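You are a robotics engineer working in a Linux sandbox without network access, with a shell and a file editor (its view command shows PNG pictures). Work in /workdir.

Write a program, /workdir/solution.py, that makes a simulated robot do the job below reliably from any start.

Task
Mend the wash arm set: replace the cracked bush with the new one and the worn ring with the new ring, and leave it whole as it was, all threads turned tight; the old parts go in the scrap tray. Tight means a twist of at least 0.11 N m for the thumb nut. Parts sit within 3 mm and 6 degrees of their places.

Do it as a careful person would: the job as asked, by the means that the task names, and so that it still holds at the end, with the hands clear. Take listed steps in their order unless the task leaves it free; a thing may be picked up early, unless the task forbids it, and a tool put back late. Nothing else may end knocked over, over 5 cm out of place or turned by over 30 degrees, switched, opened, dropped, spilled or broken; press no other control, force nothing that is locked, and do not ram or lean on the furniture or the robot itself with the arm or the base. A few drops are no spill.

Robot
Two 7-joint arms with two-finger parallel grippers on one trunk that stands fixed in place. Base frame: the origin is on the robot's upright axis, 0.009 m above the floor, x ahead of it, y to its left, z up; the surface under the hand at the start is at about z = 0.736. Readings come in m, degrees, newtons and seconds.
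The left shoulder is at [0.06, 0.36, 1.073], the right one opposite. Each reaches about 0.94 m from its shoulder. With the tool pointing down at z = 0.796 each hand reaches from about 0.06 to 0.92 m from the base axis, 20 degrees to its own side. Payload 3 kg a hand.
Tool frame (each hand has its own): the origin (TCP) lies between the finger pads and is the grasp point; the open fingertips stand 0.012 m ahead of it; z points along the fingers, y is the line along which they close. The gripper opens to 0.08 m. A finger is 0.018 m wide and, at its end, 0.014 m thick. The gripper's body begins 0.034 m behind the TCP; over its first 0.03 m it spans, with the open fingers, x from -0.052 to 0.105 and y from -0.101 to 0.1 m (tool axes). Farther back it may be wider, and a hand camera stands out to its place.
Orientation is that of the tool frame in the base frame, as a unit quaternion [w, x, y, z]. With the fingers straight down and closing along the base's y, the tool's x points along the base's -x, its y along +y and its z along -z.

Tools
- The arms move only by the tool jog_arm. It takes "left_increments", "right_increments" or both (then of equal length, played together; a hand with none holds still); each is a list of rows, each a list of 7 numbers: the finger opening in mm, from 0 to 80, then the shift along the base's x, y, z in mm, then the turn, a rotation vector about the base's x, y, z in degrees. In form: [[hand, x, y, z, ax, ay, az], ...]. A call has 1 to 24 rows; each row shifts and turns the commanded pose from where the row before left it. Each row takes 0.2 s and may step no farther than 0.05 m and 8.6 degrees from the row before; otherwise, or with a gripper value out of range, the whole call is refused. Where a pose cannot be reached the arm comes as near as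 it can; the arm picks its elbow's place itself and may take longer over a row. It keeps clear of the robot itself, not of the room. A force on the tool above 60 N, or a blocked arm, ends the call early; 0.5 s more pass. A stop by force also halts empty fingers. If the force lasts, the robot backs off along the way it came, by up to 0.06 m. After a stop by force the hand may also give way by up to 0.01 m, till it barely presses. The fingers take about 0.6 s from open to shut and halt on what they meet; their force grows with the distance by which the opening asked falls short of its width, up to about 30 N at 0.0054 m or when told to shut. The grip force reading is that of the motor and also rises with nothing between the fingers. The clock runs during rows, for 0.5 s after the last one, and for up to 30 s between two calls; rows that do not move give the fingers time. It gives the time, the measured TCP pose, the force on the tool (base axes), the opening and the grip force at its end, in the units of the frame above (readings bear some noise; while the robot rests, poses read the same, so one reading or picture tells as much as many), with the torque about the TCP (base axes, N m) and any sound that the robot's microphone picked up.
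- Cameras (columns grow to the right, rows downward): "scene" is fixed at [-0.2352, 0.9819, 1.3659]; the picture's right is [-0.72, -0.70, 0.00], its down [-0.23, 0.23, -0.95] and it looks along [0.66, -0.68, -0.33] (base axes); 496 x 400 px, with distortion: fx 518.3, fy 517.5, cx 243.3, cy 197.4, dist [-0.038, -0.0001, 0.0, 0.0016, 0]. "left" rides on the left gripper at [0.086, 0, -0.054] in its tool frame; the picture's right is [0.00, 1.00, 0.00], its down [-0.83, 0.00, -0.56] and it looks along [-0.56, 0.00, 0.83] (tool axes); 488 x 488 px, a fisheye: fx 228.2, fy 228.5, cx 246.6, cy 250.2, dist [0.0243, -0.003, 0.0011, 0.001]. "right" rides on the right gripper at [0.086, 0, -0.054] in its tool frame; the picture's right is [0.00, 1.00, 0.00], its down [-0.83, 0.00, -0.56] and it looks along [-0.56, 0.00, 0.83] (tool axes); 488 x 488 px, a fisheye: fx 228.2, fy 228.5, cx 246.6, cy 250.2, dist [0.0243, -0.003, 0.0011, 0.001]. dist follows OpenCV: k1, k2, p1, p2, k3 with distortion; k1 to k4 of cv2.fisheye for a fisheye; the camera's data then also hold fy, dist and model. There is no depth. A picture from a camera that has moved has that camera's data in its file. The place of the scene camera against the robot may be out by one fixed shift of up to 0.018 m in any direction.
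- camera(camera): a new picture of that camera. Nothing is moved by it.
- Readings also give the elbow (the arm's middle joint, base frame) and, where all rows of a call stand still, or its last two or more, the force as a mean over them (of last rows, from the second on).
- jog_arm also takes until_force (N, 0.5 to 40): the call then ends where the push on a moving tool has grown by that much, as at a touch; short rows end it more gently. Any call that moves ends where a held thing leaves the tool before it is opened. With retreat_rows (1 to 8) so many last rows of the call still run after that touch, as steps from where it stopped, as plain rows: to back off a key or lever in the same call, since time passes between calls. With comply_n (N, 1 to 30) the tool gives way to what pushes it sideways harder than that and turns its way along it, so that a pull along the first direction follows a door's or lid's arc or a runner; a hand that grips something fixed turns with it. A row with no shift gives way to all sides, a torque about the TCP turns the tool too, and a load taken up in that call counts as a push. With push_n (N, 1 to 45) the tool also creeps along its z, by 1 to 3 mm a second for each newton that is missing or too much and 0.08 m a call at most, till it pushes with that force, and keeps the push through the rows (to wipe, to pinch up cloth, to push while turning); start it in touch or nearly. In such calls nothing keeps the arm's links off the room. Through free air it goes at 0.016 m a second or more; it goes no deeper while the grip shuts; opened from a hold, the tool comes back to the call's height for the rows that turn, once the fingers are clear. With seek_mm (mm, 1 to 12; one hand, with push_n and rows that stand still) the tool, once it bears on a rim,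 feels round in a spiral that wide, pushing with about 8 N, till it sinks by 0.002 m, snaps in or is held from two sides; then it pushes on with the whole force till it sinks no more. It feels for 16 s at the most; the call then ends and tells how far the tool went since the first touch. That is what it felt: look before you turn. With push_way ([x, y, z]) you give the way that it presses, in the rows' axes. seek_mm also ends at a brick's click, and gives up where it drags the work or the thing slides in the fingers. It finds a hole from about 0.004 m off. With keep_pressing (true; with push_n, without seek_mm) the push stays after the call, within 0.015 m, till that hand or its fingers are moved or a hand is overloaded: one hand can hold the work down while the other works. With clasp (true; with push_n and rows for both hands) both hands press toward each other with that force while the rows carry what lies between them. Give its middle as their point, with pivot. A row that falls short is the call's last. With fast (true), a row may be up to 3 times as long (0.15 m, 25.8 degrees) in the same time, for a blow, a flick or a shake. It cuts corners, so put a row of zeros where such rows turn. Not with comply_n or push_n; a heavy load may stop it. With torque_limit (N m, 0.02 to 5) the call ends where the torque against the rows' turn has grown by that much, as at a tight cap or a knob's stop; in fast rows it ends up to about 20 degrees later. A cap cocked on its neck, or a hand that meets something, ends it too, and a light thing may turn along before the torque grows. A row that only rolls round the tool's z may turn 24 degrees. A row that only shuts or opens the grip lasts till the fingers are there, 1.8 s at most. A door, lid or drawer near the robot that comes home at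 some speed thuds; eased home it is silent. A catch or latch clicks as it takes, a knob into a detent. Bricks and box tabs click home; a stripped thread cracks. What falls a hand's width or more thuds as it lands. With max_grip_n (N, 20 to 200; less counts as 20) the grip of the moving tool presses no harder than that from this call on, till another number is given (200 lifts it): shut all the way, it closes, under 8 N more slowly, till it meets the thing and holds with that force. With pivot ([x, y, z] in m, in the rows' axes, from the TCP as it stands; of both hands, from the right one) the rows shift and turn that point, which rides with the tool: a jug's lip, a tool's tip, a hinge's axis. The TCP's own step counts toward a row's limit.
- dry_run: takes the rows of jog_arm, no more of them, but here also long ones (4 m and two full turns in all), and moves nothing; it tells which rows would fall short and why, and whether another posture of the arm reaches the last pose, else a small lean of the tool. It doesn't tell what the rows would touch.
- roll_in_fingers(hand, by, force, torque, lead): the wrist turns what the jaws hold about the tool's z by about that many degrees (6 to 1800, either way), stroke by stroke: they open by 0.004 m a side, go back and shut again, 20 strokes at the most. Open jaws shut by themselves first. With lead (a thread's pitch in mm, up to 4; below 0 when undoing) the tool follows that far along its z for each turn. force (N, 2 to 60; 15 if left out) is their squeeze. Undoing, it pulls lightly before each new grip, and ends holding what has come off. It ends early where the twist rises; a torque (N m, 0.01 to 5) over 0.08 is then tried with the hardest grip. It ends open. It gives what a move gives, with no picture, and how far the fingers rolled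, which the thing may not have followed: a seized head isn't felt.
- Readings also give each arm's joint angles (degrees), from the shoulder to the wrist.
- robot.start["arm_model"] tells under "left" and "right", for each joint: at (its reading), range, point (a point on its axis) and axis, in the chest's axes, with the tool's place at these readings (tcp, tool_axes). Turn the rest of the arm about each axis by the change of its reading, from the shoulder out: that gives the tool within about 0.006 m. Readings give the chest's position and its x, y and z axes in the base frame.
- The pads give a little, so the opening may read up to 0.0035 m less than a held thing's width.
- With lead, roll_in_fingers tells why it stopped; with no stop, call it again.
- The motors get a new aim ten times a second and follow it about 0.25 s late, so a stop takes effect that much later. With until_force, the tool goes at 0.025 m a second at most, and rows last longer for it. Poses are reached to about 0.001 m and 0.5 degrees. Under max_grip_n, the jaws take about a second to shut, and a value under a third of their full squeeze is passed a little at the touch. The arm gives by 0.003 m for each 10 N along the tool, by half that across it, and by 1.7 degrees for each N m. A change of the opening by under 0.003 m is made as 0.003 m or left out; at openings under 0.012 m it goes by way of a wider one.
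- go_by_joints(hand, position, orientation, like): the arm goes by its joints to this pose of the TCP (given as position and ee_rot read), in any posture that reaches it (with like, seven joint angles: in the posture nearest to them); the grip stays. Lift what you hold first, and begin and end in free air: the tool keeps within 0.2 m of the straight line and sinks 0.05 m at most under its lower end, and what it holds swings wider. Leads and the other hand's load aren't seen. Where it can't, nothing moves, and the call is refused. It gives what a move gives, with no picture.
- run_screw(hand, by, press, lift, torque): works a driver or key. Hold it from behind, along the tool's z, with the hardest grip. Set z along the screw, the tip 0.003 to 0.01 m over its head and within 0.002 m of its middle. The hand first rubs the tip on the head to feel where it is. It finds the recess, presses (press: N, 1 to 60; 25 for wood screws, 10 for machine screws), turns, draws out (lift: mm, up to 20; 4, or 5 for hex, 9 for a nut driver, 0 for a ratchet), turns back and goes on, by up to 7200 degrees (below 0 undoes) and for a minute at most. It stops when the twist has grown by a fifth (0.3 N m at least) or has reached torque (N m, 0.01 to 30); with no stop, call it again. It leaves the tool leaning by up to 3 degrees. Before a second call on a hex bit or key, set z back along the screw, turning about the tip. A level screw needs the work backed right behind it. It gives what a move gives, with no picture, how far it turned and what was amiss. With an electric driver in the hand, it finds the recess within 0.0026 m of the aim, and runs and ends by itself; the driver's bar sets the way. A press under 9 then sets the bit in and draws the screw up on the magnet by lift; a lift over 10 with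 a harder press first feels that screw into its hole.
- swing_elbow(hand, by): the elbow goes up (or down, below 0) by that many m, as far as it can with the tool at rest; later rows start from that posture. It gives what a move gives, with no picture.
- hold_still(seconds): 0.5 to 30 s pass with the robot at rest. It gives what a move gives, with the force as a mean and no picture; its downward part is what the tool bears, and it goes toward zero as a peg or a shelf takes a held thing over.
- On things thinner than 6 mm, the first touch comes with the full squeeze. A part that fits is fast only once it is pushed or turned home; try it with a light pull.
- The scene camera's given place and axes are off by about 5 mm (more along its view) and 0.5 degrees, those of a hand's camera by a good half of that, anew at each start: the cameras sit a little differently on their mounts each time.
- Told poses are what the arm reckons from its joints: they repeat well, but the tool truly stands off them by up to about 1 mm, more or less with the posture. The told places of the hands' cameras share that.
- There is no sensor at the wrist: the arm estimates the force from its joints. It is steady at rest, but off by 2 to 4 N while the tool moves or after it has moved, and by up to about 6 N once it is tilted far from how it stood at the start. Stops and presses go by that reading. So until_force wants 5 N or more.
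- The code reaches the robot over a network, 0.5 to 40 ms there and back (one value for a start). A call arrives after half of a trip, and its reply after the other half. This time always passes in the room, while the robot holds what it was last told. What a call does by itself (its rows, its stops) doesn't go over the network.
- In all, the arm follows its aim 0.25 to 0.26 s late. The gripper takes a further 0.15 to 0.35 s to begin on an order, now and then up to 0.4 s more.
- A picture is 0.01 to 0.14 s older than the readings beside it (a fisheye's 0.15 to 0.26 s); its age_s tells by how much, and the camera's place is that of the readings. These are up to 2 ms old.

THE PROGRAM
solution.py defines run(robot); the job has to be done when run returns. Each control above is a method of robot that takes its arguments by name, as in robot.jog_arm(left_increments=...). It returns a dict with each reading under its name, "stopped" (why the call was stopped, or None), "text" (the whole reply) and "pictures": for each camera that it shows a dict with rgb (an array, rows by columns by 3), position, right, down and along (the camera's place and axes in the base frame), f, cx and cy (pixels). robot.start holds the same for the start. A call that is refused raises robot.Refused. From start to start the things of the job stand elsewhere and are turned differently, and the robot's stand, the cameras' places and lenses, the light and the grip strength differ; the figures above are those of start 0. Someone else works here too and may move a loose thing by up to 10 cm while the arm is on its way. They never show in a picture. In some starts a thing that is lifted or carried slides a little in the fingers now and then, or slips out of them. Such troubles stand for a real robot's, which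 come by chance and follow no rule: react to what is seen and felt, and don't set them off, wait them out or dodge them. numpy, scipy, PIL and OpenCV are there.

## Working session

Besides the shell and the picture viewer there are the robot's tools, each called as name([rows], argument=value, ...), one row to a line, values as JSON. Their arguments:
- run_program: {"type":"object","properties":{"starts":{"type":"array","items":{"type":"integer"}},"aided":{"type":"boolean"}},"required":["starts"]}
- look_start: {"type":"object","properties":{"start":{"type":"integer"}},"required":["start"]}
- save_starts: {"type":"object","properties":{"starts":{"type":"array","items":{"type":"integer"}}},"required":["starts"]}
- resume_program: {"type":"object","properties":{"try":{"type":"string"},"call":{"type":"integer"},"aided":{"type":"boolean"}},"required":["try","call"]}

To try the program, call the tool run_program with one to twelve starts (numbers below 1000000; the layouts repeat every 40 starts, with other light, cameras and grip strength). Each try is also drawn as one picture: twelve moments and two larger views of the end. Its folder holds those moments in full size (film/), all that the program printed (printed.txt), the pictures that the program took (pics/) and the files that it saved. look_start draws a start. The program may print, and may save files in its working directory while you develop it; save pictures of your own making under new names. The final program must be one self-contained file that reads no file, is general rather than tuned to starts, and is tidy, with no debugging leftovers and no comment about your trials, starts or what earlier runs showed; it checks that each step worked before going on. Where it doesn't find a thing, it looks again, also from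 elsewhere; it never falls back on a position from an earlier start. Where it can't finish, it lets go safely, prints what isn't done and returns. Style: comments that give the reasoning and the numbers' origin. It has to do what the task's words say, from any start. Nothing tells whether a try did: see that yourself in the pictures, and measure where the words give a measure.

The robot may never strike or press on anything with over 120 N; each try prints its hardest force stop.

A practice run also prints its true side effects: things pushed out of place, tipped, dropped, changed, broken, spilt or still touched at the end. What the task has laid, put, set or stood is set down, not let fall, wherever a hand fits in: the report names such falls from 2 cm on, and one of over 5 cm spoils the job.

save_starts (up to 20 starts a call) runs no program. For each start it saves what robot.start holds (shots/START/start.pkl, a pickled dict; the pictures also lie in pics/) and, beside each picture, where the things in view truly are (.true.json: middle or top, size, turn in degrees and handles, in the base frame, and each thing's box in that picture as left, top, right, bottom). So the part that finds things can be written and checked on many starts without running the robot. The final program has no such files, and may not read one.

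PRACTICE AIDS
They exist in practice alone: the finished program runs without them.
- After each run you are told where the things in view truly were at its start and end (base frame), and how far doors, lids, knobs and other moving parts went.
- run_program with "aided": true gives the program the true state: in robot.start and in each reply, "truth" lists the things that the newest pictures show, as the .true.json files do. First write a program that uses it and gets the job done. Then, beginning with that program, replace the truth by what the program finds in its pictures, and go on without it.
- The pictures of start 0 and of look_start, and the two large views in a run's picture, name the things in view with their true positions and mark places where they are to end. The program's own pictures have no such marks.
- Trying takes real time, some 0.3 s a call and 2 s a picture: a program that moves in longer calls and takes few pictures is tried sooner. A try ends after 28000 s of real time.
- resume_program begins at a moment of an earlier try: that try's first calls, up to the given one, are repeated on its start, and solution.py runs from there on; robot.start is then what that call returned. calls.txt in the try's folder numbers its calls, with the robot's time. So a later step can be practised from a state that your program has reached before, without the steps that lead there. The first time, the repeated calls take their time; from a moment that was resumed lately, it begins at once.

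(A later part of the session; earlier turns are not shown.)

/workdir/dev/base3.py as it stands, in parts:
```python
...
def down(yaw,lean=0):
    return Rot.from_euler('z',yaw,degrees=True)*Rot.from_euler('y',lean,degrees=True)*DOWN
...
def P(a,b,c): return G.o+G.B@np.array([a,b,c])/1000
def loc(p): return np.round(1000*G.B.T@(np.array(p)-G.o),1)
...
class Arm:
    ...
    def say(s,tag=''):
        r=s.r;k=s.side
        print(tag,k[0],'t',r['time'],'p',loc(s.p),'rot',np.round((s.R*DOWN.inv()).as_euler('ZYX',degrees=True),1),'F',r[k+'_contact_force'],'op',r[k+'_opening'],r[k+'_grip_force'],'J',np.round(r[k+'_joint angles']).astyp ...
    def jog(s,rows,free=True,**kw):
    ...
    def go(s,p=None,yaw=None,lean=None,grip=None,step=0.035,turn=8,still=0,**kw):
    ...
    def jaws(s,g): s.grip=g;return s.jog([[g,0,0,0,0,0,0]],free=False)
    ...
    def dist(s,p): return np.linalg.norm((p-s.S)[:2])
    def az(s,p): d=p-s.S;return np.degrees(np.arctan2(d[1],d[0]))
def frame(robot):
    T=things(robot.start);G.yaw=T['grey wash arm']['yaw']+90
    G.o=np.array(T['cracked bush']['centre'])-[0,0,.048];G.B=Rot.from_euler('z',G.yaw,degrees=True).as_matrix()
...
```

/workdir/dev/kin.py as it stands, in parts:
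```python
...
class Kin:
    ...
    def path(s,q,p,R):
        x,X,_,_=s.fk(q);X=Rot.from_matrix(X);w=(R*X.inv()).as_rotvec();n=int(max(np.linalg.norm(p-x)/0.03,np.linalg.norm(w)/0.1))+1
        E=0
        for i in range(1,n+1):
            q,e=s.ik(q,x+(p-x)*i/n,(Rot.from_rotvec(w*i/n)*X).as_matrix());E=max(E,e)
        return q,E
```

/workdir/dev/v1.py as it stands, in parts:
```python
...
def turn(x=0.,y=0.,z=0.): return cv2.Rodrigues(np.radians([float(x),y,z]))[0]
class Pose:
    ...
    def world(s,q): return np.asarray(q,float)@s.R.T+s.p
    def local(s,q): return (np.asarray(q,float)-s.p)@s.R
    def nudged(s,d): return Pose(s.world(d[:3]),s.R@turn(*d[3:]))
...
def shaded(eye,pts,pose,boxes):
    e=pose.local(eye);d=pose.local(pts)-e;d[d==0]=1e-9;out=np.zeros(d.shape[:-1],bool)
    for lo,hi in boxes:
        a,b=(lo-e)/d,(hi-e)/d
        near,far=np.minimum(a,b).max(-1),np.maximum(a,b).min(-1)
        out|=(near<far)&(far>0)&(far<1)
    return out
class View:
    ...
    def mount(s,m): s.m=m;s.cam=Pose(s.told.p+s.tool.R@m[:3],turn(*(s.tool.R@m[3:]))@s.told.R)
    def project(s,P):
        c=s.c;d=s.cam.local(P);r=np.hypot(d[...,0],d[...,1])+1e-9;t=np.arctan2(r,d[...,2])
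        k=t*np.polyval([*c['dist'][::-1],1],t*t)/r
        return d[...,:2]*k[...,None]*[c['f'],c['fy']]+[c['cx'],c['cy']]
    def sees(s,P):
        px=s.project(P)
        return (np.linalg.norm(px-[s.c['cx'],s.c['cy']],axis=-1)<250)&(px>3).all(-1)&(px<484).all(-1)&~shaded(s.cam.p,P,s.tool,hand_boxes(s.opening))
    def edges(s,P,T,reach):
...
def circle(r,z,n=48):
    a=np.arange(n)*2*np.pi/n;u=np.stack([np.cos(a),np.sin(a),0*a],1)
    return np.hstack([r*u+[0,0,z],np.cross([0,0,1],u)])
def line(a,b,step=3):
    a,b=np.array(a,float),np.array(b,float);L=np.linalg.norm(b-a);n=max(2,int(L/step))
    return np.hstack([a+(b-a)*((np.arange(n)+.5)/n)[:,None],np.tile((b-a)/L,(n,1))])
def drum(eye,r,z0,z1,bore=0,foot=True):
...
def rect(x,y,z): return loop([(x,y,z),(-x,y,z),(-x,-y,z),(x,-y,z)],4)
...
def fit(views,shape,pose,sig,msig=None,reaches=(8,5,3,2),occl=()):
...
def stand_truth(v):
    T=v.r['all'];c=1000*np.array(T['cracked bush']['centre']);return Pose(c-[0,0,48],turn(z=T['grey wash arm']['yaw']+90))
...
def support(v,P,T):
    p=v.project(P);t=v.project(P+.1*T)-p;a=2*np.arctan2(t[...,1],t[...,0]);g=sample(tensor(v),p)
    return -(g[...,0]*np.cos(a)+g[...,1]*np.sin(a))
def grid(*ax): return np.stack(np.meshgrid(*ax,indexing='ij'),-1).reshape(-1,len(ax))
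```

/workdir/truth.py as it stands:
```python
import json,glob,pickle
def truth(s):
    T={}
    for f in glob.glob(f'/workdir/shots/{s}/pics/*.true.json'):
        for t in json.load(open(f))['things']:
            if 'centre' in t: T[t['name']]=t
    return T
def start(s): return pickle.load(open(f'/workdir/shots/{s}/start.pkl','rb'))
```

```bash
cd /workdir/dev && python3 -c "
import sys;sys.path.insert(0,'..')
from truth import *
import numpy as np
np.set_printoptions(suppress=True,precision=2,linewidth=200)
from v1 import turn
D={}
for s in range(40):
    T=truth(s);c=np.array(T['cracked bush']['centre'])-[0,0,.048];R=turn(z=T['grey wash arm']['yaw']+90)
    for n,t in T.items(): D.setdefault(n,[]).append([*(1000*(np.array(t['centre'])-c)@R),*(1000*np.array(t.get('size',[0,0,0]))),*(1000*(np.array(t.get('foot_top_z',[0,0]))-c[2])),(t.get('yaw',0)-T['grey wash arm']['yaw']+45)%90-45])
for n,d in D.items(): print(n,len(d),np.mean(d,0),np.std(d,0))
print(np.array(D['thumb nut'])[:,2])
"
```

```text
new bush 40 [-130.52  183.9     7.18   42.     42.     16.     -1.3    15.7    -6.65] [81.51 45.86  1.97  0.    0.    0.    2.62  2.68 24.9 ]
grey wash arm 40 [  0.   0.  70. 300.  50.  28.  56.  84.   0.] [0. 0. 0. 0. 0. 0. 0. 0. 0.]
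new ring 40 [-152.75  175.57    5.88   30.     30.     14.     -1.4    13.18    3.5 ] [76.1  37.67  2.27  0.    0.    0.    2.62  2.58 25.41]
steel rinse arm 40 [ -0.02   0.   109.   280.    36.    22.    98.   120.     0.  ] [0.16 0.02 0.   0.   0.   0.   0.   0.   0.  ]
thumb nut 40 [  0.     0.   130.12  36.    36.    18.   121.12 139.12   0.  ] [0.   0.   0.33 0.   0.   0.   0.33 0.33 0.  ]
cracked bush 40 [ 0.  0. 48. 42. 42. 16. 40. 56.  0.] [0. 0. 0. 0. 0. 0. 0. 0. 0.]
worn ring 40 [ 0.  0. 91. 30. 30. 14. 84. 98.  0.] [0. 0. 0. 0. 0. 0. 0. 0. 0.]
service stand 20 [  0.     0.    66.55 150.   120.   133.     0.   133.     0.  ] [0.  0.  0.5 0.  0.  0.  0.  0.  0. ]
green kit board 19 [-29.92   0.11  -3.   880.   350.     6.    -6.     0.     0.  ] [0.38 0.38 0.   0.   0.   0.   0.   0.   0.  ]
scrap tray 39 [-104.5  -310.19   15.    130.    100.     30.      0.     30.      0.  ] [1.58 0.58 0.   0.   0.   0.   0.   0.   0.  ]
red crew t-shirt 4 [  59.93 -562.04   37.5     0.      0.      0.   -753.25 -753.25    8.25] [1.97 0.54 0.5  0.   0.   0.   1.64 1.64 3.77]
[130. 130. 130. 130. 130. 131. 130. 130. 130. 130. 130. 130. 130. 130. 130. 130. 130. 131. 130. 131. 130. 130. 130. 130. 130. 130. 130. 130. 130. 130. 130. 130. 130. 131. 130. 131. 130. 130. 130.
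 130.]
```

```bash
cd /workdir/dev && cat > t5.py <<'EOF'
from v1 import *
occ=[(None,[((-19,-151,57),(19,151,78)),((-25,-25,56),(25,25,84)),((-9,-141,100),(9,141,120)),((-18,-18,84),(18,18,120))])]
names='hb bx by rn zt zb rb zbore X yb zt1 yo zfar ztop y1 y2 Xf'.split()
d0=np.array([12,60,75,18,139,128,4,139, 9,8.4,9.7,13.4,-4.3,-4.3,15,24,9.]);ds=np.array([3,1,1,1,1,2,1,1, 2,1,2,1,2,2,2,2,.01])
def seg(a,b,n):
    a,b=np.array(a,float),np.array(b,float);return np.hstack([a+(b-a)*((np.arange(n)+.5)/n)[:,None],np.tile((b-a)/np.linalg.norm(b-a),(n,1))])
def model(v,pose,d,eye):
    hb,bx,by,rn,zt,zb,rb,zbore,X,yb,zt1,yo,zfar,ztop,y1,y2,Xf=d
    c=[(bx,by,hb),(-bx,by,hb),(-bx,-by,hb),(bx,-by,hb)]
    M=[seg(c[i],c[i-1],30) for i in range(4)]+[circle(rn,zt),circle(rb,zbore,16)]
    f=circle(rn,zb);M.append(f[circle(18,0)[:,:2]@eye[:2]>18*18])
    for a in np.arctan2(eye[1],eye[0])+np.arccos(18/np.hypot(*eye[:2]))*np.array([1,-1]): M.append(seg((rn*np.cos(a),rn*np.sin(a),129),(rn*np.cos(a),rn*np.sin(a),138),5))
    M=np.vstack(M);E=np.array([[(X,yb,-3),(X,yb,8.5)],[(X,1,zt1),(X,7.5,zt1)],[(X,yo,-3),(X,yo,8.5)],[(-X,1,zfar),(-X,7,zfar)],[(7,yb,ztop),(-7,yb,ztop)],[(X,y1,-6),(X,y2,-20)]])
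    F=np.vstack([seg(*((e+[0,v.opening/2,0])*[1,s,1]),n) for s in (1,-1) for e,n in zip(E,(8,5,8,4,7,8))])
    return np.vstack([pose.world(M[:,:3]),v.tool.world(F[:,:3])]),np.vstack([M[:,3:]@pose.R.T,F[:,3:]@v.tool.R.T]),len(M)
S=[]
for s in (2,6,9,10,12,13,19,25):
    V=[View(f) for f in sorted(glob.glob(f'../runs/010_start{s}/00[234567]*.pkl'))]
    S.append((s,V,stand_truth(V[0])))
x=np.r_[d0,np.zeros(10*len(S))];x0=x.copy();sig=np.r_[ds,np.tile([3,3,.6,1,3,3,3,.3,.3,.3],len(S))];nd=len(d0)
def state(x,k):
    y=x[nd+10*k:nd+10*k+10];return S[k][2].nudged([y[0],y[1],y[2],0,0,y[3]]),y[4:]
for k,(s,V,T) in enumerate(S):
    p,q,m=fit(V,lambda e:np.vstack([rect(60,75,12),drum(e,18,128,139,4)]),T,[5,5,.1,0,0,3],[3,3,3,.3,.3,.3],occl=occ,reaches=(12,10,8,5,3,2))
    x[nd+10*k:nd+10*k+10]=[*T.local(p.p),p.yaw-T.yaw,*m]
for reach in (4,3,2,2,1.5):
    H=np.diag(sig**-2.);g=(x-x0)/sig**2;RES=[]
    for k,(s,V,T) in enumerate(S):
        idx=np.r_[np.arange(nd),nd+10*k+np.arange(10)]
        for v in V:
            p,m=state(x,k);v.mount(m);eye=p.local(v.cam.p);P,Tn,n0=model(v,p,x[:nd],eye)
            ok=v.sees(P)&~shaded(v.cam.p,P,p,np.array(occ[0][1],float));ok[n0:]=True
            e,n,w=v.edges(P,Tn,reach)
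            def res(x):
                p,m=state(x,k);v.mount(m);return ((v.project(model(v,p,x[:nd],eye)[0])-e)*n).sum(1)
            r=res(x);J=np.stack([(res(x+.05*np.eye(len(x))[i])-r)/.05 for i in idx],1);w=w*ok/(1+(r/(reach/3))**2)**2*4
            H[np.ix_(idx,idx)]+=J.T@(J*w[:,None]);g[idx]+=J.T@(w*r);RES.append([np.median(abs(r[:120][ok[:120]])),np.median(abs(r[120:n0])),np.median(abs(r[n0:]))])
    x-=np.linalg.solve(H,g)
sd=np.sqrt(np.diag(np.linalg.inv(H)))
for a,b,c in zip(names,x,sd):print(a,round(b,2),round(c,2))
print(x[nd:].reshape(-1,10));print(np.array(RES).reshape(8,6,3).mean(0))
EOF
python3 t5.py
```

```text
hb 10.52 0.5
bx 59.2 0.02
by 74.96 0.03
rn 18.07 0.01
zt 138.52 0.49
zb 126.01 0.5
rb 4.08 0.02
zbore 138.67 0.49
X 9.22 0.1
yb 8.68 0.05
zt1 9.82 0.5
yo 13.62 0.06
zfar -4.59 0.5
ztop -3.95 0.5
y1 15.2 0.34
y2 24.42 0.34
Xf 9.0 0.01
[[-0.88 -0.81 -0.5  -0.04  2.44 -0.9  -1.73 -0.35  0.07  0.46]
 [ 1.07 -1.18 -0.15 -0.56 -0.68  1.57  0.88 -0.16  0.23  0.73]
 [ 1.21  0.1  -0.38  0.56 -0.33 -1.52 -2.2  -0.24  0.59 -0.57]
 [ 1.64  0.47  0.22  0.31  1.07  4.03 -1.82  0.11  0.07  0.25]
 [ 0.05  0.24 -0.38 -0.14 -1.12  1.75 -4.93 -0.14  0.29  0.41]
 [ 1.42 -0.72 -0.16 -0.11  1.93  0.28 -1.14  0.29 -0.21 -0.13]
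 [ 0.32 -0.59  0.17 -0.37 -0.94  3.03  1.13 -0.41  0.63  0.31]
 [ 1.51  0.38  0.65  1.98  0.87 -1.24 -2.15 -0.27  0.21 -1.22]]
[[0.31 0.53 0.76]
 [0.45 0.61 0.69]
 [0.32 0.6  0.66]
 [0.32 0.39 0.97]
 [0.53 0.86 0.84]
 [0.41 0.6  0.78]]
```

```bash
cd /workdir/dev && cat > t6.py <<'EOF'
from v1 import *
occ=[(None,[((-19,-151,57),(19,151,78)),((-25,-25,56),(25,25,84)),((-9,-141,100),(9,141,120)),((-18,-18,84),(18,18,120))])]
E=np.array([[(9,8.5,-3),(9,8.5,8.5)],[(9,1,9.8),(9,7.5,9.8)],[(9,13.5,-3),(9,13.5,8.5)],[(-9,1,-4.4),(-9,7,-4.4)],[(7,8.5,-4),(-7,8.5,-4)],[(9,15.2,-6),(9,24.4,-20)]],float)
def fingers(op): return np.vstack([line(*((e+[0,op/2,0])*[1,s,1]),1.2) for s in (1,-1) for e in E])
sees=View.sees
def cal(v):
    View.sees=lambda s,P:np.ones(len(P),bool)
    M=fingers(v.opening);P=v.tool.world(M[:,:3]);T=M[:,3:]@v.tool.R.T
    G=grid(np.arange(-9,10,3.),np.arange(-9,10.),np.arange(-9,10.))@turn(y=36).T@v.tool.R.T
    sc=support(v,P+G[:,None],T).mean(1);k=sc.argmax()
    p,q,_=fit([v],lambda e:M,Pose(v.tool.p+G[k],v.tool.R),[3,3,3,.4,.01,.4],reaches=(4,3,2))
    View.sees=sees
    return np.r_[v.tool.local(p.p),Rotation.from_matrix(v.tool.R.T@p.R).as_rotvec(degrees=True)],q
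if __name__=='__main__':
  for s in (2,9,12,25):
    V=[View(f) for f in sorted(glob.glob(f'../runs/010_start{s}/00[234567]*.pkl'))];T=stand_truth(V[0]);print(s)
    C=[cal(v) for v in V];c=np.median([a for a,_ in C],0)
    for v,(a,q) in zip(V,C):
        w=-c[3:];cam=v.tool.local(v.told.p);v.mount(np.r_[turn(*w)@(cam-c[:3])-cam,w])
        b,qb,_=fit([v],lambda e:rect(59.6,74.8,11),T,[5,5,5,0,0,3],occl=occ,reaches=(8,5,3,2));rb=np.median(abs(fit.last[1]))
        n,qn,_=fit([v],lambda e:drum(e,18,127,139,4),T,[5,5,5,0,0,0],occl=occ,reaches=(8,5,3,2));rn=np.median(abs(fit.last[1]))
        print(v.name[-12:-4],a,round(q,2),'base',T.local(b.p),round(b.yaw-T.yaw,2),round(rb,2),'nut',T.local(n.p),round(rn,2))
EOF
python3 t6.py
```

```text
2
2_survey [-0.68  0.89 -0.14  0.1  -0.   -0.05] 0.99 base [ 1.34 -1.28 -2.89] 0.16 0.1 nut [ 0.03 -0.52 -2.04] 0.21
003_nutA [-0.83  0.96 -0.1   0.08 -0.   -0.04] 0.97 base [ 1.31 -1.14 -2.5 ] 0.26 0.08 nut [ 0.4  -0.72 -2.22] 0.27
004_nutB [-0.77  0.85 -0.34  0.15 -0.   -0.12] 0.95 base [-0.87 -2.73 -4.06] 0.16 0.11 nut [-0.39 -1.58 -1.76] 0.26
5_nutB30 [ 0.26  0.7  -0.88  0.2  -0.   -0.08] 0.88 base [-1.19 -2.35 -4.02] 0.47 0.09 nut [-0.73 -1.54 -1.82] 0.28
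006_nutC [-0.97  0.86 -0.29  0.18 -0.   -0.07] 0.97 base [-3.77 -0.42 -1.98] -0.09 0.12 nut [-1.58 -0.83 -0.81] 0.33
07_front [-0.9   0.86 -0.28  0.07 -0.   -0.07] 0.98 base [-1.5  -1.49 -3.02] 0.99 0.1 nut [-1.65 -0.62 -3.23] 0.17
9
2_survey [ 0.49  0.36  0.42  0.03 -0.   -0.01] 0.97 base [ 4.41 -0.07  0.29] -0.43 0.06 nut [ 1.6  -0.06  2.05] 0.18
003_nutA [ 0.3  -0.04  0.78  0.14 -0.   -0.09] 0.96 base [3.37 1.02 0.42] -0.13 0.08 nut [1.16 1.35 1.26] 0.3
004_nutB [ 0.56 -0.18  0.68  0.08 -0.   -0.06] 0.94 base [ 1.33  2.78 -3.01] 0.03 0.08 nut [ 0.69  1.43 -1.35] 0.22
5_nutB30 [ 1.54 -0.12 -0.19  0.27  0.   -0.13] 0.86 base [ 1.51  2.03 -2.94] -0.04 0.07 nut [ 0.75  1.03 -1.39] 0.21
006_nutC [ 0.51  0.31  0.64  0.1  -0.   -0.05] 0.98 base [-2.    0.12 -2.4 ] -0.21 0.08 nut [-0.35 -0.53 -1.65] 0.23
07_front [ 0.59 -0.06  0.86  0.17 -0.   -0.09] 0.97 base [ 2.01  0.09 -2.49] -0.13 0.1 nut [ 0.19 -0.6  -2.15] 0.15
12
2_survey [ 2.   -1.01  1.91  0.07 -0.   -0.06] 0.93 base [ 2.79 -0.23 -2.77] 0.07 0.08 nut [ 0.74  0.26 -1.94] 0.2
003_nutA [ 2.07 -1.34  2.13  0.13 -0.   -0.13] 0.94 base [ 2.68 -0.08 -2.87] 0.08 0.09 nut [ 0.99  0.12 -2.34] 0.3
004_nutB [ 2.19 -1.06  2.24 -0.01 -0.   -0.04] 0.96 base [-0.56 -2.02 -4.83] 0.31 0.09 nut [-0.3  -1.03 -2.58] 0.17
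5_nutB30 [ 3.27 -1.11  1.57 -0.02 -0.    0.  ] 0.83 base [-0.39 -1.81 -4.79] 0.26 0.09 nut [-0.19 -0.68 -2.37] 0.23
006_nutC [ 2.47 -0.65  2.17  0.06 -0.   -0.05] 0.96 base [-2.45  1.09 -2.85] -0.05 0.1 nut [-0.47  0.48 -2.1 ] 0.28
07_front [ 2.32 -1.18  2.   -0.02 -0.   -0.02] 0.98 base [-0.64 -0.66 -2.57] 0.69 0.1 nut [-0.46 -0.11 -3.75] 0.17
25
2_survey [ 0.61 -1.87 -0.16  0.23 -0.   -0.15] 0.99 base [ 4.28  0.26 -0.76] -0.04 0.07 nut [2.37 0.68 0.02] 0.18
003_nutA [ 0.45 -2.26  0.08  0.29 -0.   -0.17] 0.96 base [ 3.98  1.04 -1.31] -0.16 0.05 nut [ 2.63  2.03 -1.09] 0.2
004_nutB [ 0.5  -2.58 -0.3   0.34 -0.   -0.2 ] 0.97 base [-0.15  2.27 -2.7 ] 0.91 0.08 nut [-0.55  2.22 -1.34] 0.15
5_nutB30 [ 1.65 -2.53 -1.19  0.3   0.   -0.13] 0.79 base [ 0.25  1.2  -2.47] 0.16 0.06 nut [-0.22  1.36 -1.19] 0.19
006_nutC [ 0.91 -2.48 -0.01  0.35 -0.   -0.19] 0.96 base [-0.76  0.34 -0.14] 0.94 0.06 nut [-0.13 -0.52 -0.24] 0.3
07_front [ 0.47 -2.39 -0.16  0.31 -0.   -0.15] 0.99 base [ 1.25 -1.34 -3.05] -0.09 0.06 nut [ 0.79 -1.06 -2.59] 0.18
```

```bash
cd /workdir/dev && cat > e8.py <<'EOF'
import sys
N,RA,WR,WA,CB,NB,NR,ST='thumb nut','steel rinse arm','worn ring','grey wash arm','cracked bush','new bush','new ring','service stand'
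def at(n): return np.array(G.T[n]['centre'])
def flat(p,h): return np.array([p[0],p[1],G.o[2]+h/1000])
def run(robot):
    so=sys.stdout;sys.stdout=open('log.txt','w',buffering=1)
    try: main(robot)
    except Exception:
        import traceback;traceback.print_exc(file=sys.stdout)
    finally: sys.stdout=so
def main(robot):
    frame(robot)
    L=Arm(robot,'left');Rr=Arm(robot,'right')
    H,O=(L,Rr) if L.dist(G.o)<Rr.dist(G.o) else (Rr,L)
    def pic(n,*a): time.sleep(.8);H.jog([[H.grip,0,0,0,0,0,0]]);H.pic(n,*a)
    O.go([.38,.52*O.sg,1.05],step=.045);O.say('away');O.pic('scene',cam='scene')
    H.go(P(-60,0,230),G.yaw,step=.045);pic('survey')
    H.go(P(0,0,175),G.yaw)
    for i in range(5): H.pic('setA');time.sleep(.15)
    pic('A');H.go(yaw=G.yaw-90*H.sg)
    for i in range(5): H.pic('setB');time.sleep(.15)
    pic('B');H.jaws(30);pic('B30');H.jaws(0);pic('B0');H.go(P(0,0,160));H.go(P(0,0,140),until_force=6);H.say('nut touch')
    H.go(P(0,0,175));H.go(yaw=G.yaw-180*H.sg,grip=60);pic('C')
    H.go(P(-80,0,175),yaw=G.yaw-90*H.sg,grip=70);pic('front')
    H.go(P(0,69*H.sg,165));pic('side')
    yl=H.az(G.o)-195*H.sg
    H.go(P(-100,0,190),yaw=yl+30*H.sg);H.go(yaw=yl,lean=47);H.say('lean');H.go(P(0,0,170));pic('lean');H.say()
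    def dry(p,yaw,lean):
        rows=[];n=8;R0=H.cR;d=flat(p,170)-H.cp
        for i in range(1,n+1):
            R1=down(H.yaw+(yaw-H.yaw)*i/n,H.lean+(lean-H.lean)*i/n);rows.append([70,*(d*1000/n),*(R1*R0.inv()).as_rotvec(degrees=True)]);R0=R1
        rows.append([70,0,0,-155,0,0,0])
        return robot.dry_run(**{H.side+'_increments':[[float(v) for v in r] for r in rows]})
    t0=time.time();out=[]
    for f,l in ((0,0),(-120,0),(-200,0),(-280,0),(-150,200),(-280,200),(-150,-200),(0,220),(0,-220)):
        p=P(f,l,0);s=''
        for off in (-60,-45,-30,-15,0,15,30,45,60):
            r=dry(p,H.az(p)-(180+off)*H.sg,47);out.append((f,l,H.dist(p),off,r))
    print(time.time()-t0,len(out));pickle.dump(out,open('dry.pk','wb'))
    H.jog([[70,0,0,0,0,0,0]]);H.say('after dry')
    H.go(P(-100,0,190));H.go(yaw=yl+30*H.sg,lean=0);H.go(yaw=G.yaw);H.say('upright')
    b=at(NB)
    if H.dist(b)>.78 or (loc(b)[0]>-100 and loc(b)[1]<260): return
    H.go(flat(b,160));H.go(b+6*Z);H.jaws(0);H.go(flat(b,100));sp=P(-150,-60*H.sg,0);H.go(flat(sp,100));H.go(flat(sp,24));H.go(flat(sp,0),until_force=6);H.jaws(70);H.go(flat(sp,190))
    yl=H.az(sp)-205*H.sg;H.go(yaw=yl+40*H.sg);H.go(yaw=yl,lean=47);H.say('lean2');u=np.array([np.cos(np.radians(yl)),np.sin(np.radians(yl)),0])/1000
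    H.go(flat(sp,70));pic('leanlie',NB);b=at(NB);H.go(b+20*Z+3*u);H.go(b+3*u,until_force=6);H.say('touch');H.go(H.cp+1.5*Z);H.jaws(0);pic('leangrip',NB);H.go(flat(H.cp,180));H.go(P(-40,0,180));pic('leanheld',NB);H.say()
    H.go(flat(sp,180));H.go(flat(sp,26));H.go(flat(sp,0),until_force=6);H.jaws(70);H.go(flat(sp,190));pic('after',NB)
EOF
cat base3.py e8.py > ../solution.py
```

```text
(no output)
```

run_program(starts=[9,10,12,13,25,28,8,15], aided=true)

```text
start 9: the program ran to its end; ended at 57 s after 130 calls; force stops 0; side effects: none; picture: runs/011_start9/film.png
truly, at the start (base frame, m): new bush middle [0.689, 0.226, 0.753], turned -130.0 degrees; grey wash arm middle [0.801, -0.055, 0.815], turned -102.0 degrees; new ring middle [0.734, 0.135, 0.752], turned 92.0 degrees; steel rinse arm middle [0.801, -0.055, 0.854], turned -102.0 degrees; thumb nut middle [0.801, -0.055, 0.875], turned -102.0 degrees; cracked bush middle [0.801, -0.055, 0.793], turned -102.0 degrees; worn ring middle [0.801, -0.055, 0.836], turned -102.0 degrees; scrap tray top [0.635, -0.337, 0.749], turned -102.0 degrees; scrap tray middle [0.635, -0.337, 0.76], turned -102.0 degrees
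truly, at the end (base frame, m): new bush middle [0.689, 0.226, 0.753], turned -130.0 degrees; grey wash arm middle [0.801, -0.055, 0.815], turned -102.0 degrees; new ring middle [0.734, 0.135, 0.752], turned 92.0 degrees; steel rinse arm middle [0.801, -0.055, 0.854], turned -102.0 degrees; thumb nut middle [0.801, -0.055, 0.875], turned -102.0 degrees; cracked bush middle [0.801, -0.055, 0.793], turned -102.0 degrees; worn ring middle [0.801, -0.055, 0.836], turned -102.0 degrees; scrap tray top [0.635, -0.337, 0.749], turned -102.0 degrees; service stand middle [0.801, -0.055, 0.811], turned -102.0 degrees; green kit board middle [0.772, -0.049, 0.742], turned -102.0 degrees; wash arm leaflet middle [1.041, -0.106, 0.872], turned -102.0 degrees; scrap tray middle [0.635, -0.337, 0.76], turned -102.0 degrees

start 10: the program ran to its end; ended at 106 s after 161 calls; force stops 0; side effects: none; picture: runs/011_start10/film.png
truly, at the start (base frame, m): new bush middle [0.551, 0.298, 0.76], turned -104.0 degrees; grey wash arm middle [0.706, 0.071, 0.822], turned -94.0 degrees; new ring middle [0.514, 0.214, 0.759], turned -36.0 degrees; steel rinse arm middle [0.706, 0.071, 0.861], turned -94.0 degrees; thumb nut middle [0.706, 0.071, 0.882], turned -94.0 degrees; cracked bush middle [0.706, 0.071, 0.8], turned -94.0 degrees; worn ring middle [0.706, 0.071, 0.843], turned -94.0 degrees; scrap tray top [0.582, -0.232, 0.756], turned -94.0 degrees; scrap tray middle [0.582, -0.232, 0.767], turned -94.0 degrees; red crew t-shirt middle [0.728, -0.494, 0.79], its own corners (two of the hem, then the upper outer ends) [[0.634, -0.496, 0.749], [0.739, -0.476, 0.748], [0.64, -0.617, 0.758], [0.663, -0.43, 0.747]], the middle of its top edge [0.836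, -0.532, 0.751], 12% lying open
truly, at the end (base frame, m): new bush middle [0.553, 0.02, 0.76], turned -106.0 degrees; grey wash arm middle [0.706, 0.071, 0.822], turned -94.0 degrees; new ring middle [0.514, 0.214, 0.759], turned -36.0 degrees; steel rinse arm middle [0.706, 0.071, 0.861], turned -94.0 degrees; thumb nut middle [0.706, 0.071, 0.882], turned -94.0 degrees; cracked bush middle [0.706, 0.071, 0.8], turned -94.0 degrees; worn ring middle [0.706, 0.071, 0.843], turned -94.0 degrees; scrap tray top [0.582, -0.232, 0.756], turned -94.0 degrees; green kit board middle [0.676, 0.073, 0.749], turned -94.0 degrees; service stand middle [0.706, 0.071, 0.819], turned -94.0 degrees; scrap tray middle [0.582, -0.232, 0.767], turned -94.0 degrees; wash arm leaflet middle [0.95, 0.056, 0.879], turned -94.0 degrees; red crew t-shirt middle [0.728, -0.494, 0.79], its own corners (two of the hem, then the upper outer ends) [[0.634, -0.496, 0.749], [0.739, -0.476, 0.748], [0.64, -0.617, 0.758], [0.663, -0.43, 0.747]], the middle of its top edge [0.836, -0.532, 0.751], 12% lying open

start 12: the program ran to its end; ended at 99 s after 162 calls; force stops 0; side effects: none; picture: runs/011_start12/film.png
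truly, at the start (base frame, m): new bush middle [0.607, 0.114, 0.753], turned 121.0 degrees; grey wash arm middle [0.788, 0.039, 0.815], turned -80.0 degrees; new ring middle [0.546, 0.212, 0.751], turned -172.0 degrees; steel rinse arm middle [0.788, 0.039, 0.854], turned -80.0 degrees; thumb nut middle [0.788, 0.039, 0.875], turned -80.0 degrees; cracked bush middle [0.788, 0.039, 0.793], turned -80.0 degrees; worn ring middle [0.788, 0.039, 0.836], turned -80.0 degrees; scrap tray top [0.739, -0.285, 0.749], turned -80.0 degrees; scrap tray middle [0.739, -0.285, 0.76], turned -80.0 degrees
truly, at the end (base frame, m): new bush middle [0.653, -0.048, 0.753], turned 121.0 degrees; grey wash arm middle [0.788, 0.039, 0.815], turned -80.0 degrees; new ring middle [0.546, 0.212, 0.751], turned -172.0 degrees; steel rinse arm middle [0.788, 0.039, 0.854], turned -80.0 degrees; thumb nut middle [0.788, 0.039, 0.875], turned -80.0 degrees; cracked bush middle [0.788, 0.039, 0.793], turned -80.0 degrees; worn ring middle [0.788, 0.039, 0.836], turned -80.0 degrees; scrap tray top [0.739, -0.285, 0.749], turned -80.0 degrees; green kit board middle [0.758, 0.034, 0.742], turned -80.0 degrees; service stand middle [0.788, 0.039, 0.811], turned -80.0 degrees; scrap tray middle [0.739, -0.285, 0.76], turned -80.0 degrees; wash arm leaflet middle [1.029, 0.082, 0.871], turned -80.0 degrees

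start 13: the program ran to its end; ended at 52 s after 130 calls; force stops 0; side effects: none; picture: runs/011_start13/film.png
truly, at the start (base frame, m): new bush middle [0.59, 0.222, 0.767], turned -15.0 degrees; grey wash arm middle [0.705, -0.033, 0.829], turned -97.0 degrees; new ring middle [0.564, 0.115, 0.766], turned -49.0 degrees; steel rinse arm middle [0.705, -0.033, 0.868], turned -97.0 degrees; thumb nut middle [0.705, -0.033, 0.889], turned -97.0 degrees; cracked bush middle [0.705, -0.033, 0.807], turned -97.0 degrees; worn ring middle [0.705, -0.033, 0.85], turned -97.0 degrees; scrap tray top [0.563, -0.328, 0.763], turned -97.0 degrees; scrap tray middle [0.563, -0.328, 0.774], turned -97.0 degrees; service stand middle [0.705, -0.033, 0.826], turned -97.0 degrees; green kit board middle [0.676, -0.029, 0.756], turned -97.0 degrees
truly, at the end (base frame, m): new bush middle [0.59, 0.222, 0.767], turned -15.0 degrees; grey wash arm middle [0.705, -0.033, 0.829], turned -97.0 degrees; new ring middle [0.564, 0.115, 0.766], turned -49.0 degrees; steel rinse arm middle [0.705, -0.033, 0.868], turned -97.0 degrees; thumb nut middle [0.705, -0.033, 0.889], turned -97.0 degrees; cracked bush middle [0.705, -0.033, 0.807], turned -97.0 degrees; worn ring middle [0.705, -0.033, 0.85], turned -97.0 degrees; scrap tray top [0.563, -0.328, 0.763], turned -97.0 degrees; service stand middle [0.705, -0.033, 0.826], turned -97.0 degrees; green kit board middle [0.676, -0.029, 0.756], turned -97.0 degrees; wash arm leaflet middle [0.948, -0.063, 0.886], turned -97.0 degrees; scrap tray middle [0.563, -0.328, 0.774], turned -97.0 degrees

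start 25: the program ran to its end; ended at 97 s after 160 calls; force stops 0; side effects: none; picture: runs/011_start25/film.png
truly, at the start (base frame, m): new bush middle [0.546, 0.154, 0.751], turned 140.0 degrees; grey wash arm middle [0.772, -0.037, 0.813], turned -76.0 degrees; new ring middle [0.636, 0.07, 0.75], turned 162.0 degrees; steel rinse arm middle [0.772, -0.037, 0.852], turned -76.0 degrees; thumb nut middle [0.772, -0.037, 0.873], turned -76.0 degrees; cracked bush middle [0.772, -0.037, 0.791], turned -76.0 degrees; worn ring middle [0.772, -0.037, 0.834], turned -76.0 degrees; scrap tray top [0.746, -0.363, 0.747], turned -76.0 degrees; scrap tray middle [0.746, -0.363, 0.758], turned -76.0 degrees
truly, at the end (base frame, m): new bush middle [0.614, -0.012, 0.751], turned 141.0 degrees; grey wash arm middle [0.772, -0.037, 0.813], turned -76.0 degrees; new ring middle [0.567, 0.136, 0.75], turned 168.0 degrees; steel rinse arm middle [0.772, -0.037, 0.852], turned -76.0 degrees; thumb nut middle [0.772, -0.037, 0.873], turned -76.0 degrees; cracked bush middle [0.772, -0.037, 0.791], turned -76.0 degrees; worn ring middle [0.772, -0.037, 0.834], turned -76.0 degrees; scrap tray top [0.746, -0.363, 0.747], turned -76.0 degrees; green kit board middle [0.743, -0.044, 0.74], turned -76.0 degrees; service stand middle [0.772, -0.037, 0.81], turned -76.0 degrees; wash arm leaflet middle [1.009, 0.023, 0.87], turned -76.0 degrees; scrap tray middle [0.746, -0.363, 0.758], turned -76.0 degrees

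start 28: the program ran to its end; ended at 101 s after 161 calls; force stops 0; side effects: none; picture: runs/011_start28/film.png
truly, at the start (base frame, m): new bush middle [0.531, 0.279, 0.755], turned 121.0 degrees; grey wash arm middle [0.834, 0.148, 0.823], turned -79.0 degrees; new ring middle [0.691, 0.292, 0.76], turned -43.0 degrees; steel rinse arm middle [0.834, 0.148, 0.862], turned -79.0 degrees; thumb nut middle [0.834, 0.148, 0.883], turned -79.0 degrees; cracked bush middle [0.834, 0.148, 0.801], turned -79.0 degrees; worn ring middle [0.834, 0.148, 0.844], turned -79.0 degrees; scrap tray top [0.789, -0.176, 0.757], turned -79.0 degrees; scrap tray middle [0.789, -0.176, 0.768], turned -79.0 degrees
truly, at the end (base frame, m): new bush middle [0.7, 0.059, 0.761], turned 121.0 degrees; grey wash arm middle [0.834, 0.148, 0.823], turned -79.0 degrees; new ring middle [0.691, 0.292, 0.76], turned -43.0 degrees; steel rinse arm middle [0.834, 0.148, 0.862], turned -79.0 degrees; thumb nut middle [0.834, 0.148, 0.883], turned -79.0 degrees; cracked bush middle [0.834, 0.148, 0.801], turned -79.0 degrees; worn ring middle [0.834, 0.148, 0.844], turned -79.0 degrees; scrap tray top [0.789, -0.176, 0.757], turned -79.0 degrees; green kit board middle [0.804, 0.143, 0.75], turned -79.0 degrees; service stand middle [0.834, 0.148, 0.82], turned -79.0 degrees; scrap tray middle [0.789, -0.176, 0.768], turned -79.0 degrees; wash arm leaflet middle [1.074, 0.194, 0.88], turned -79.0 degrees

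start 8: the program ran to its end; ended at 54 s after 129 calls; force stops 0; side effects: none; picture: runs/011_start8/film.png
truly, at the start (base frame, m): new bush middle [0.757, 0.368, 0.752], turned -174.0 degrees; grey wash arm middle [0.838, 0.17, 0.814], turned -85.0 degrees; new ring middle [0.572, 0.332, 0.745], turned -50.0 degrees; steel rinse arm middle [0.838, 0.17, 0.853], turned -85.0 degrees; thumb nut middle [0.838, 0.17, 0.874], turned -85.0 degrees; cracked bush middle [0.838, 0.17, 0.792], turned -85.0 degrees; worn ring middle [0.838, 0.17, 0.835], turned -85.0 degrees; scrap tray top [0.758, -0.147, 0.748], turned -85.0 degrees
truly, at the end (base frame, m): new bush middle [0.757, 0.368, 0.752], turned -174.0 degrees; grey wash arm middle [0.838, 0.17, 0.814], turned -85.0 degrees; new ring middle [0.572, 0.332, 0.745], turned -50.0 degrees; steel rinse arm middle [0.838, 0.17, 0.853], turned -85.0 degrees; thumb nut middle [0.838, 0.17, 0.874], turned -85.0 degrees; cracked bush middle [0.838, 0.17, 0.792], turned -85.0 degrees; worn ring middle [0.838, 0.17, 0.835], turned -85.0 degrees; scrap tray top [0.758, -0.147, 0.748], turned -85.0 degrees; service stand middle [0.838, 0.17, 0.811], turned -85.0 degrees; green kit board middle [0.808, 0.168, 0.741], turned -85.0 degrees; wash arm leaflet middle [1.082, 0.19, 0.871], turned -85.0 degrees; scrap tray middle [0.758, -0.147, 0.759], turned -85.0 degrees

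start 15: the program ran to its end; ended at 106 s after 162 calls; force stops 0; side effects: none; picture: runs/011_start15/film.png
truly, at the start (base frame, m): new bush middle [0.538, 0.198, 0.751], turned -176.0 degrees; grey wash arm middle [0.717, 0.005, 0.813], turned -87.0 degrees; new ring middle [0.638, 0.169, 0.75], turned -11.0 degrees; steel rinse arm middle [0.717, 0.005, 0.852], turned -87.0 degrees; thumb nut middle [0.717, 0.005, 0.873], turned -87.0 degrees; cracked bush middle [0.717, 0.005, 0.791], turned -87.0 degrees; worn ring middle [0.717, 0.005, 0.834], turned -87.0 degrees; scrap tray top [0.627, -0.31, 0.747], turned -87.0 degrees; scrap tray middle [0.627, -0.31, 0.758], turned -87.0 degrees; service stand middle [0.717, 0.005, 0.81], turned -87.0 degrees; green kit board middle [0.687, 0.003, 0.74], turned -87.0 degrees
truly, at the end (base frame, m): new bush middle [0.573, -0.065, 0.751], turned -131.0 degrees; grey wash arm middle [0.717, 0.005, 0.813], turned -87.0 degrees; new ring middle [0.638, 0.169, 0.75], turned -11.0 degrees; steel rinse arm middle [0.717, 0.005, 0.852], turned -87.0 degrees; thumb nut middle [0.717, 0.005, 0.873], turned -87.0 degrees; cracked bush middle [0.717, 0.005, 0.791], turned -87.0 degrees; worn ring middle [0.717, 0.005, 0.834], turned -87.0 degrees; scrap tray top [0.627, -0.31, 0.747], turned -87.0 degrees; green kit board middle [0.687, 0.003, 0.74], turned -87.0 degrees; service stand middle [0.717, 0.005, 0.81], turned -87.0 degrees; scrap tray middle [0.627, -0.31, 0.758], turned -87.0 degrees; wash arm leaflet middle [0.962, 0.016, 0.87], turned -87.0 degrees
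```

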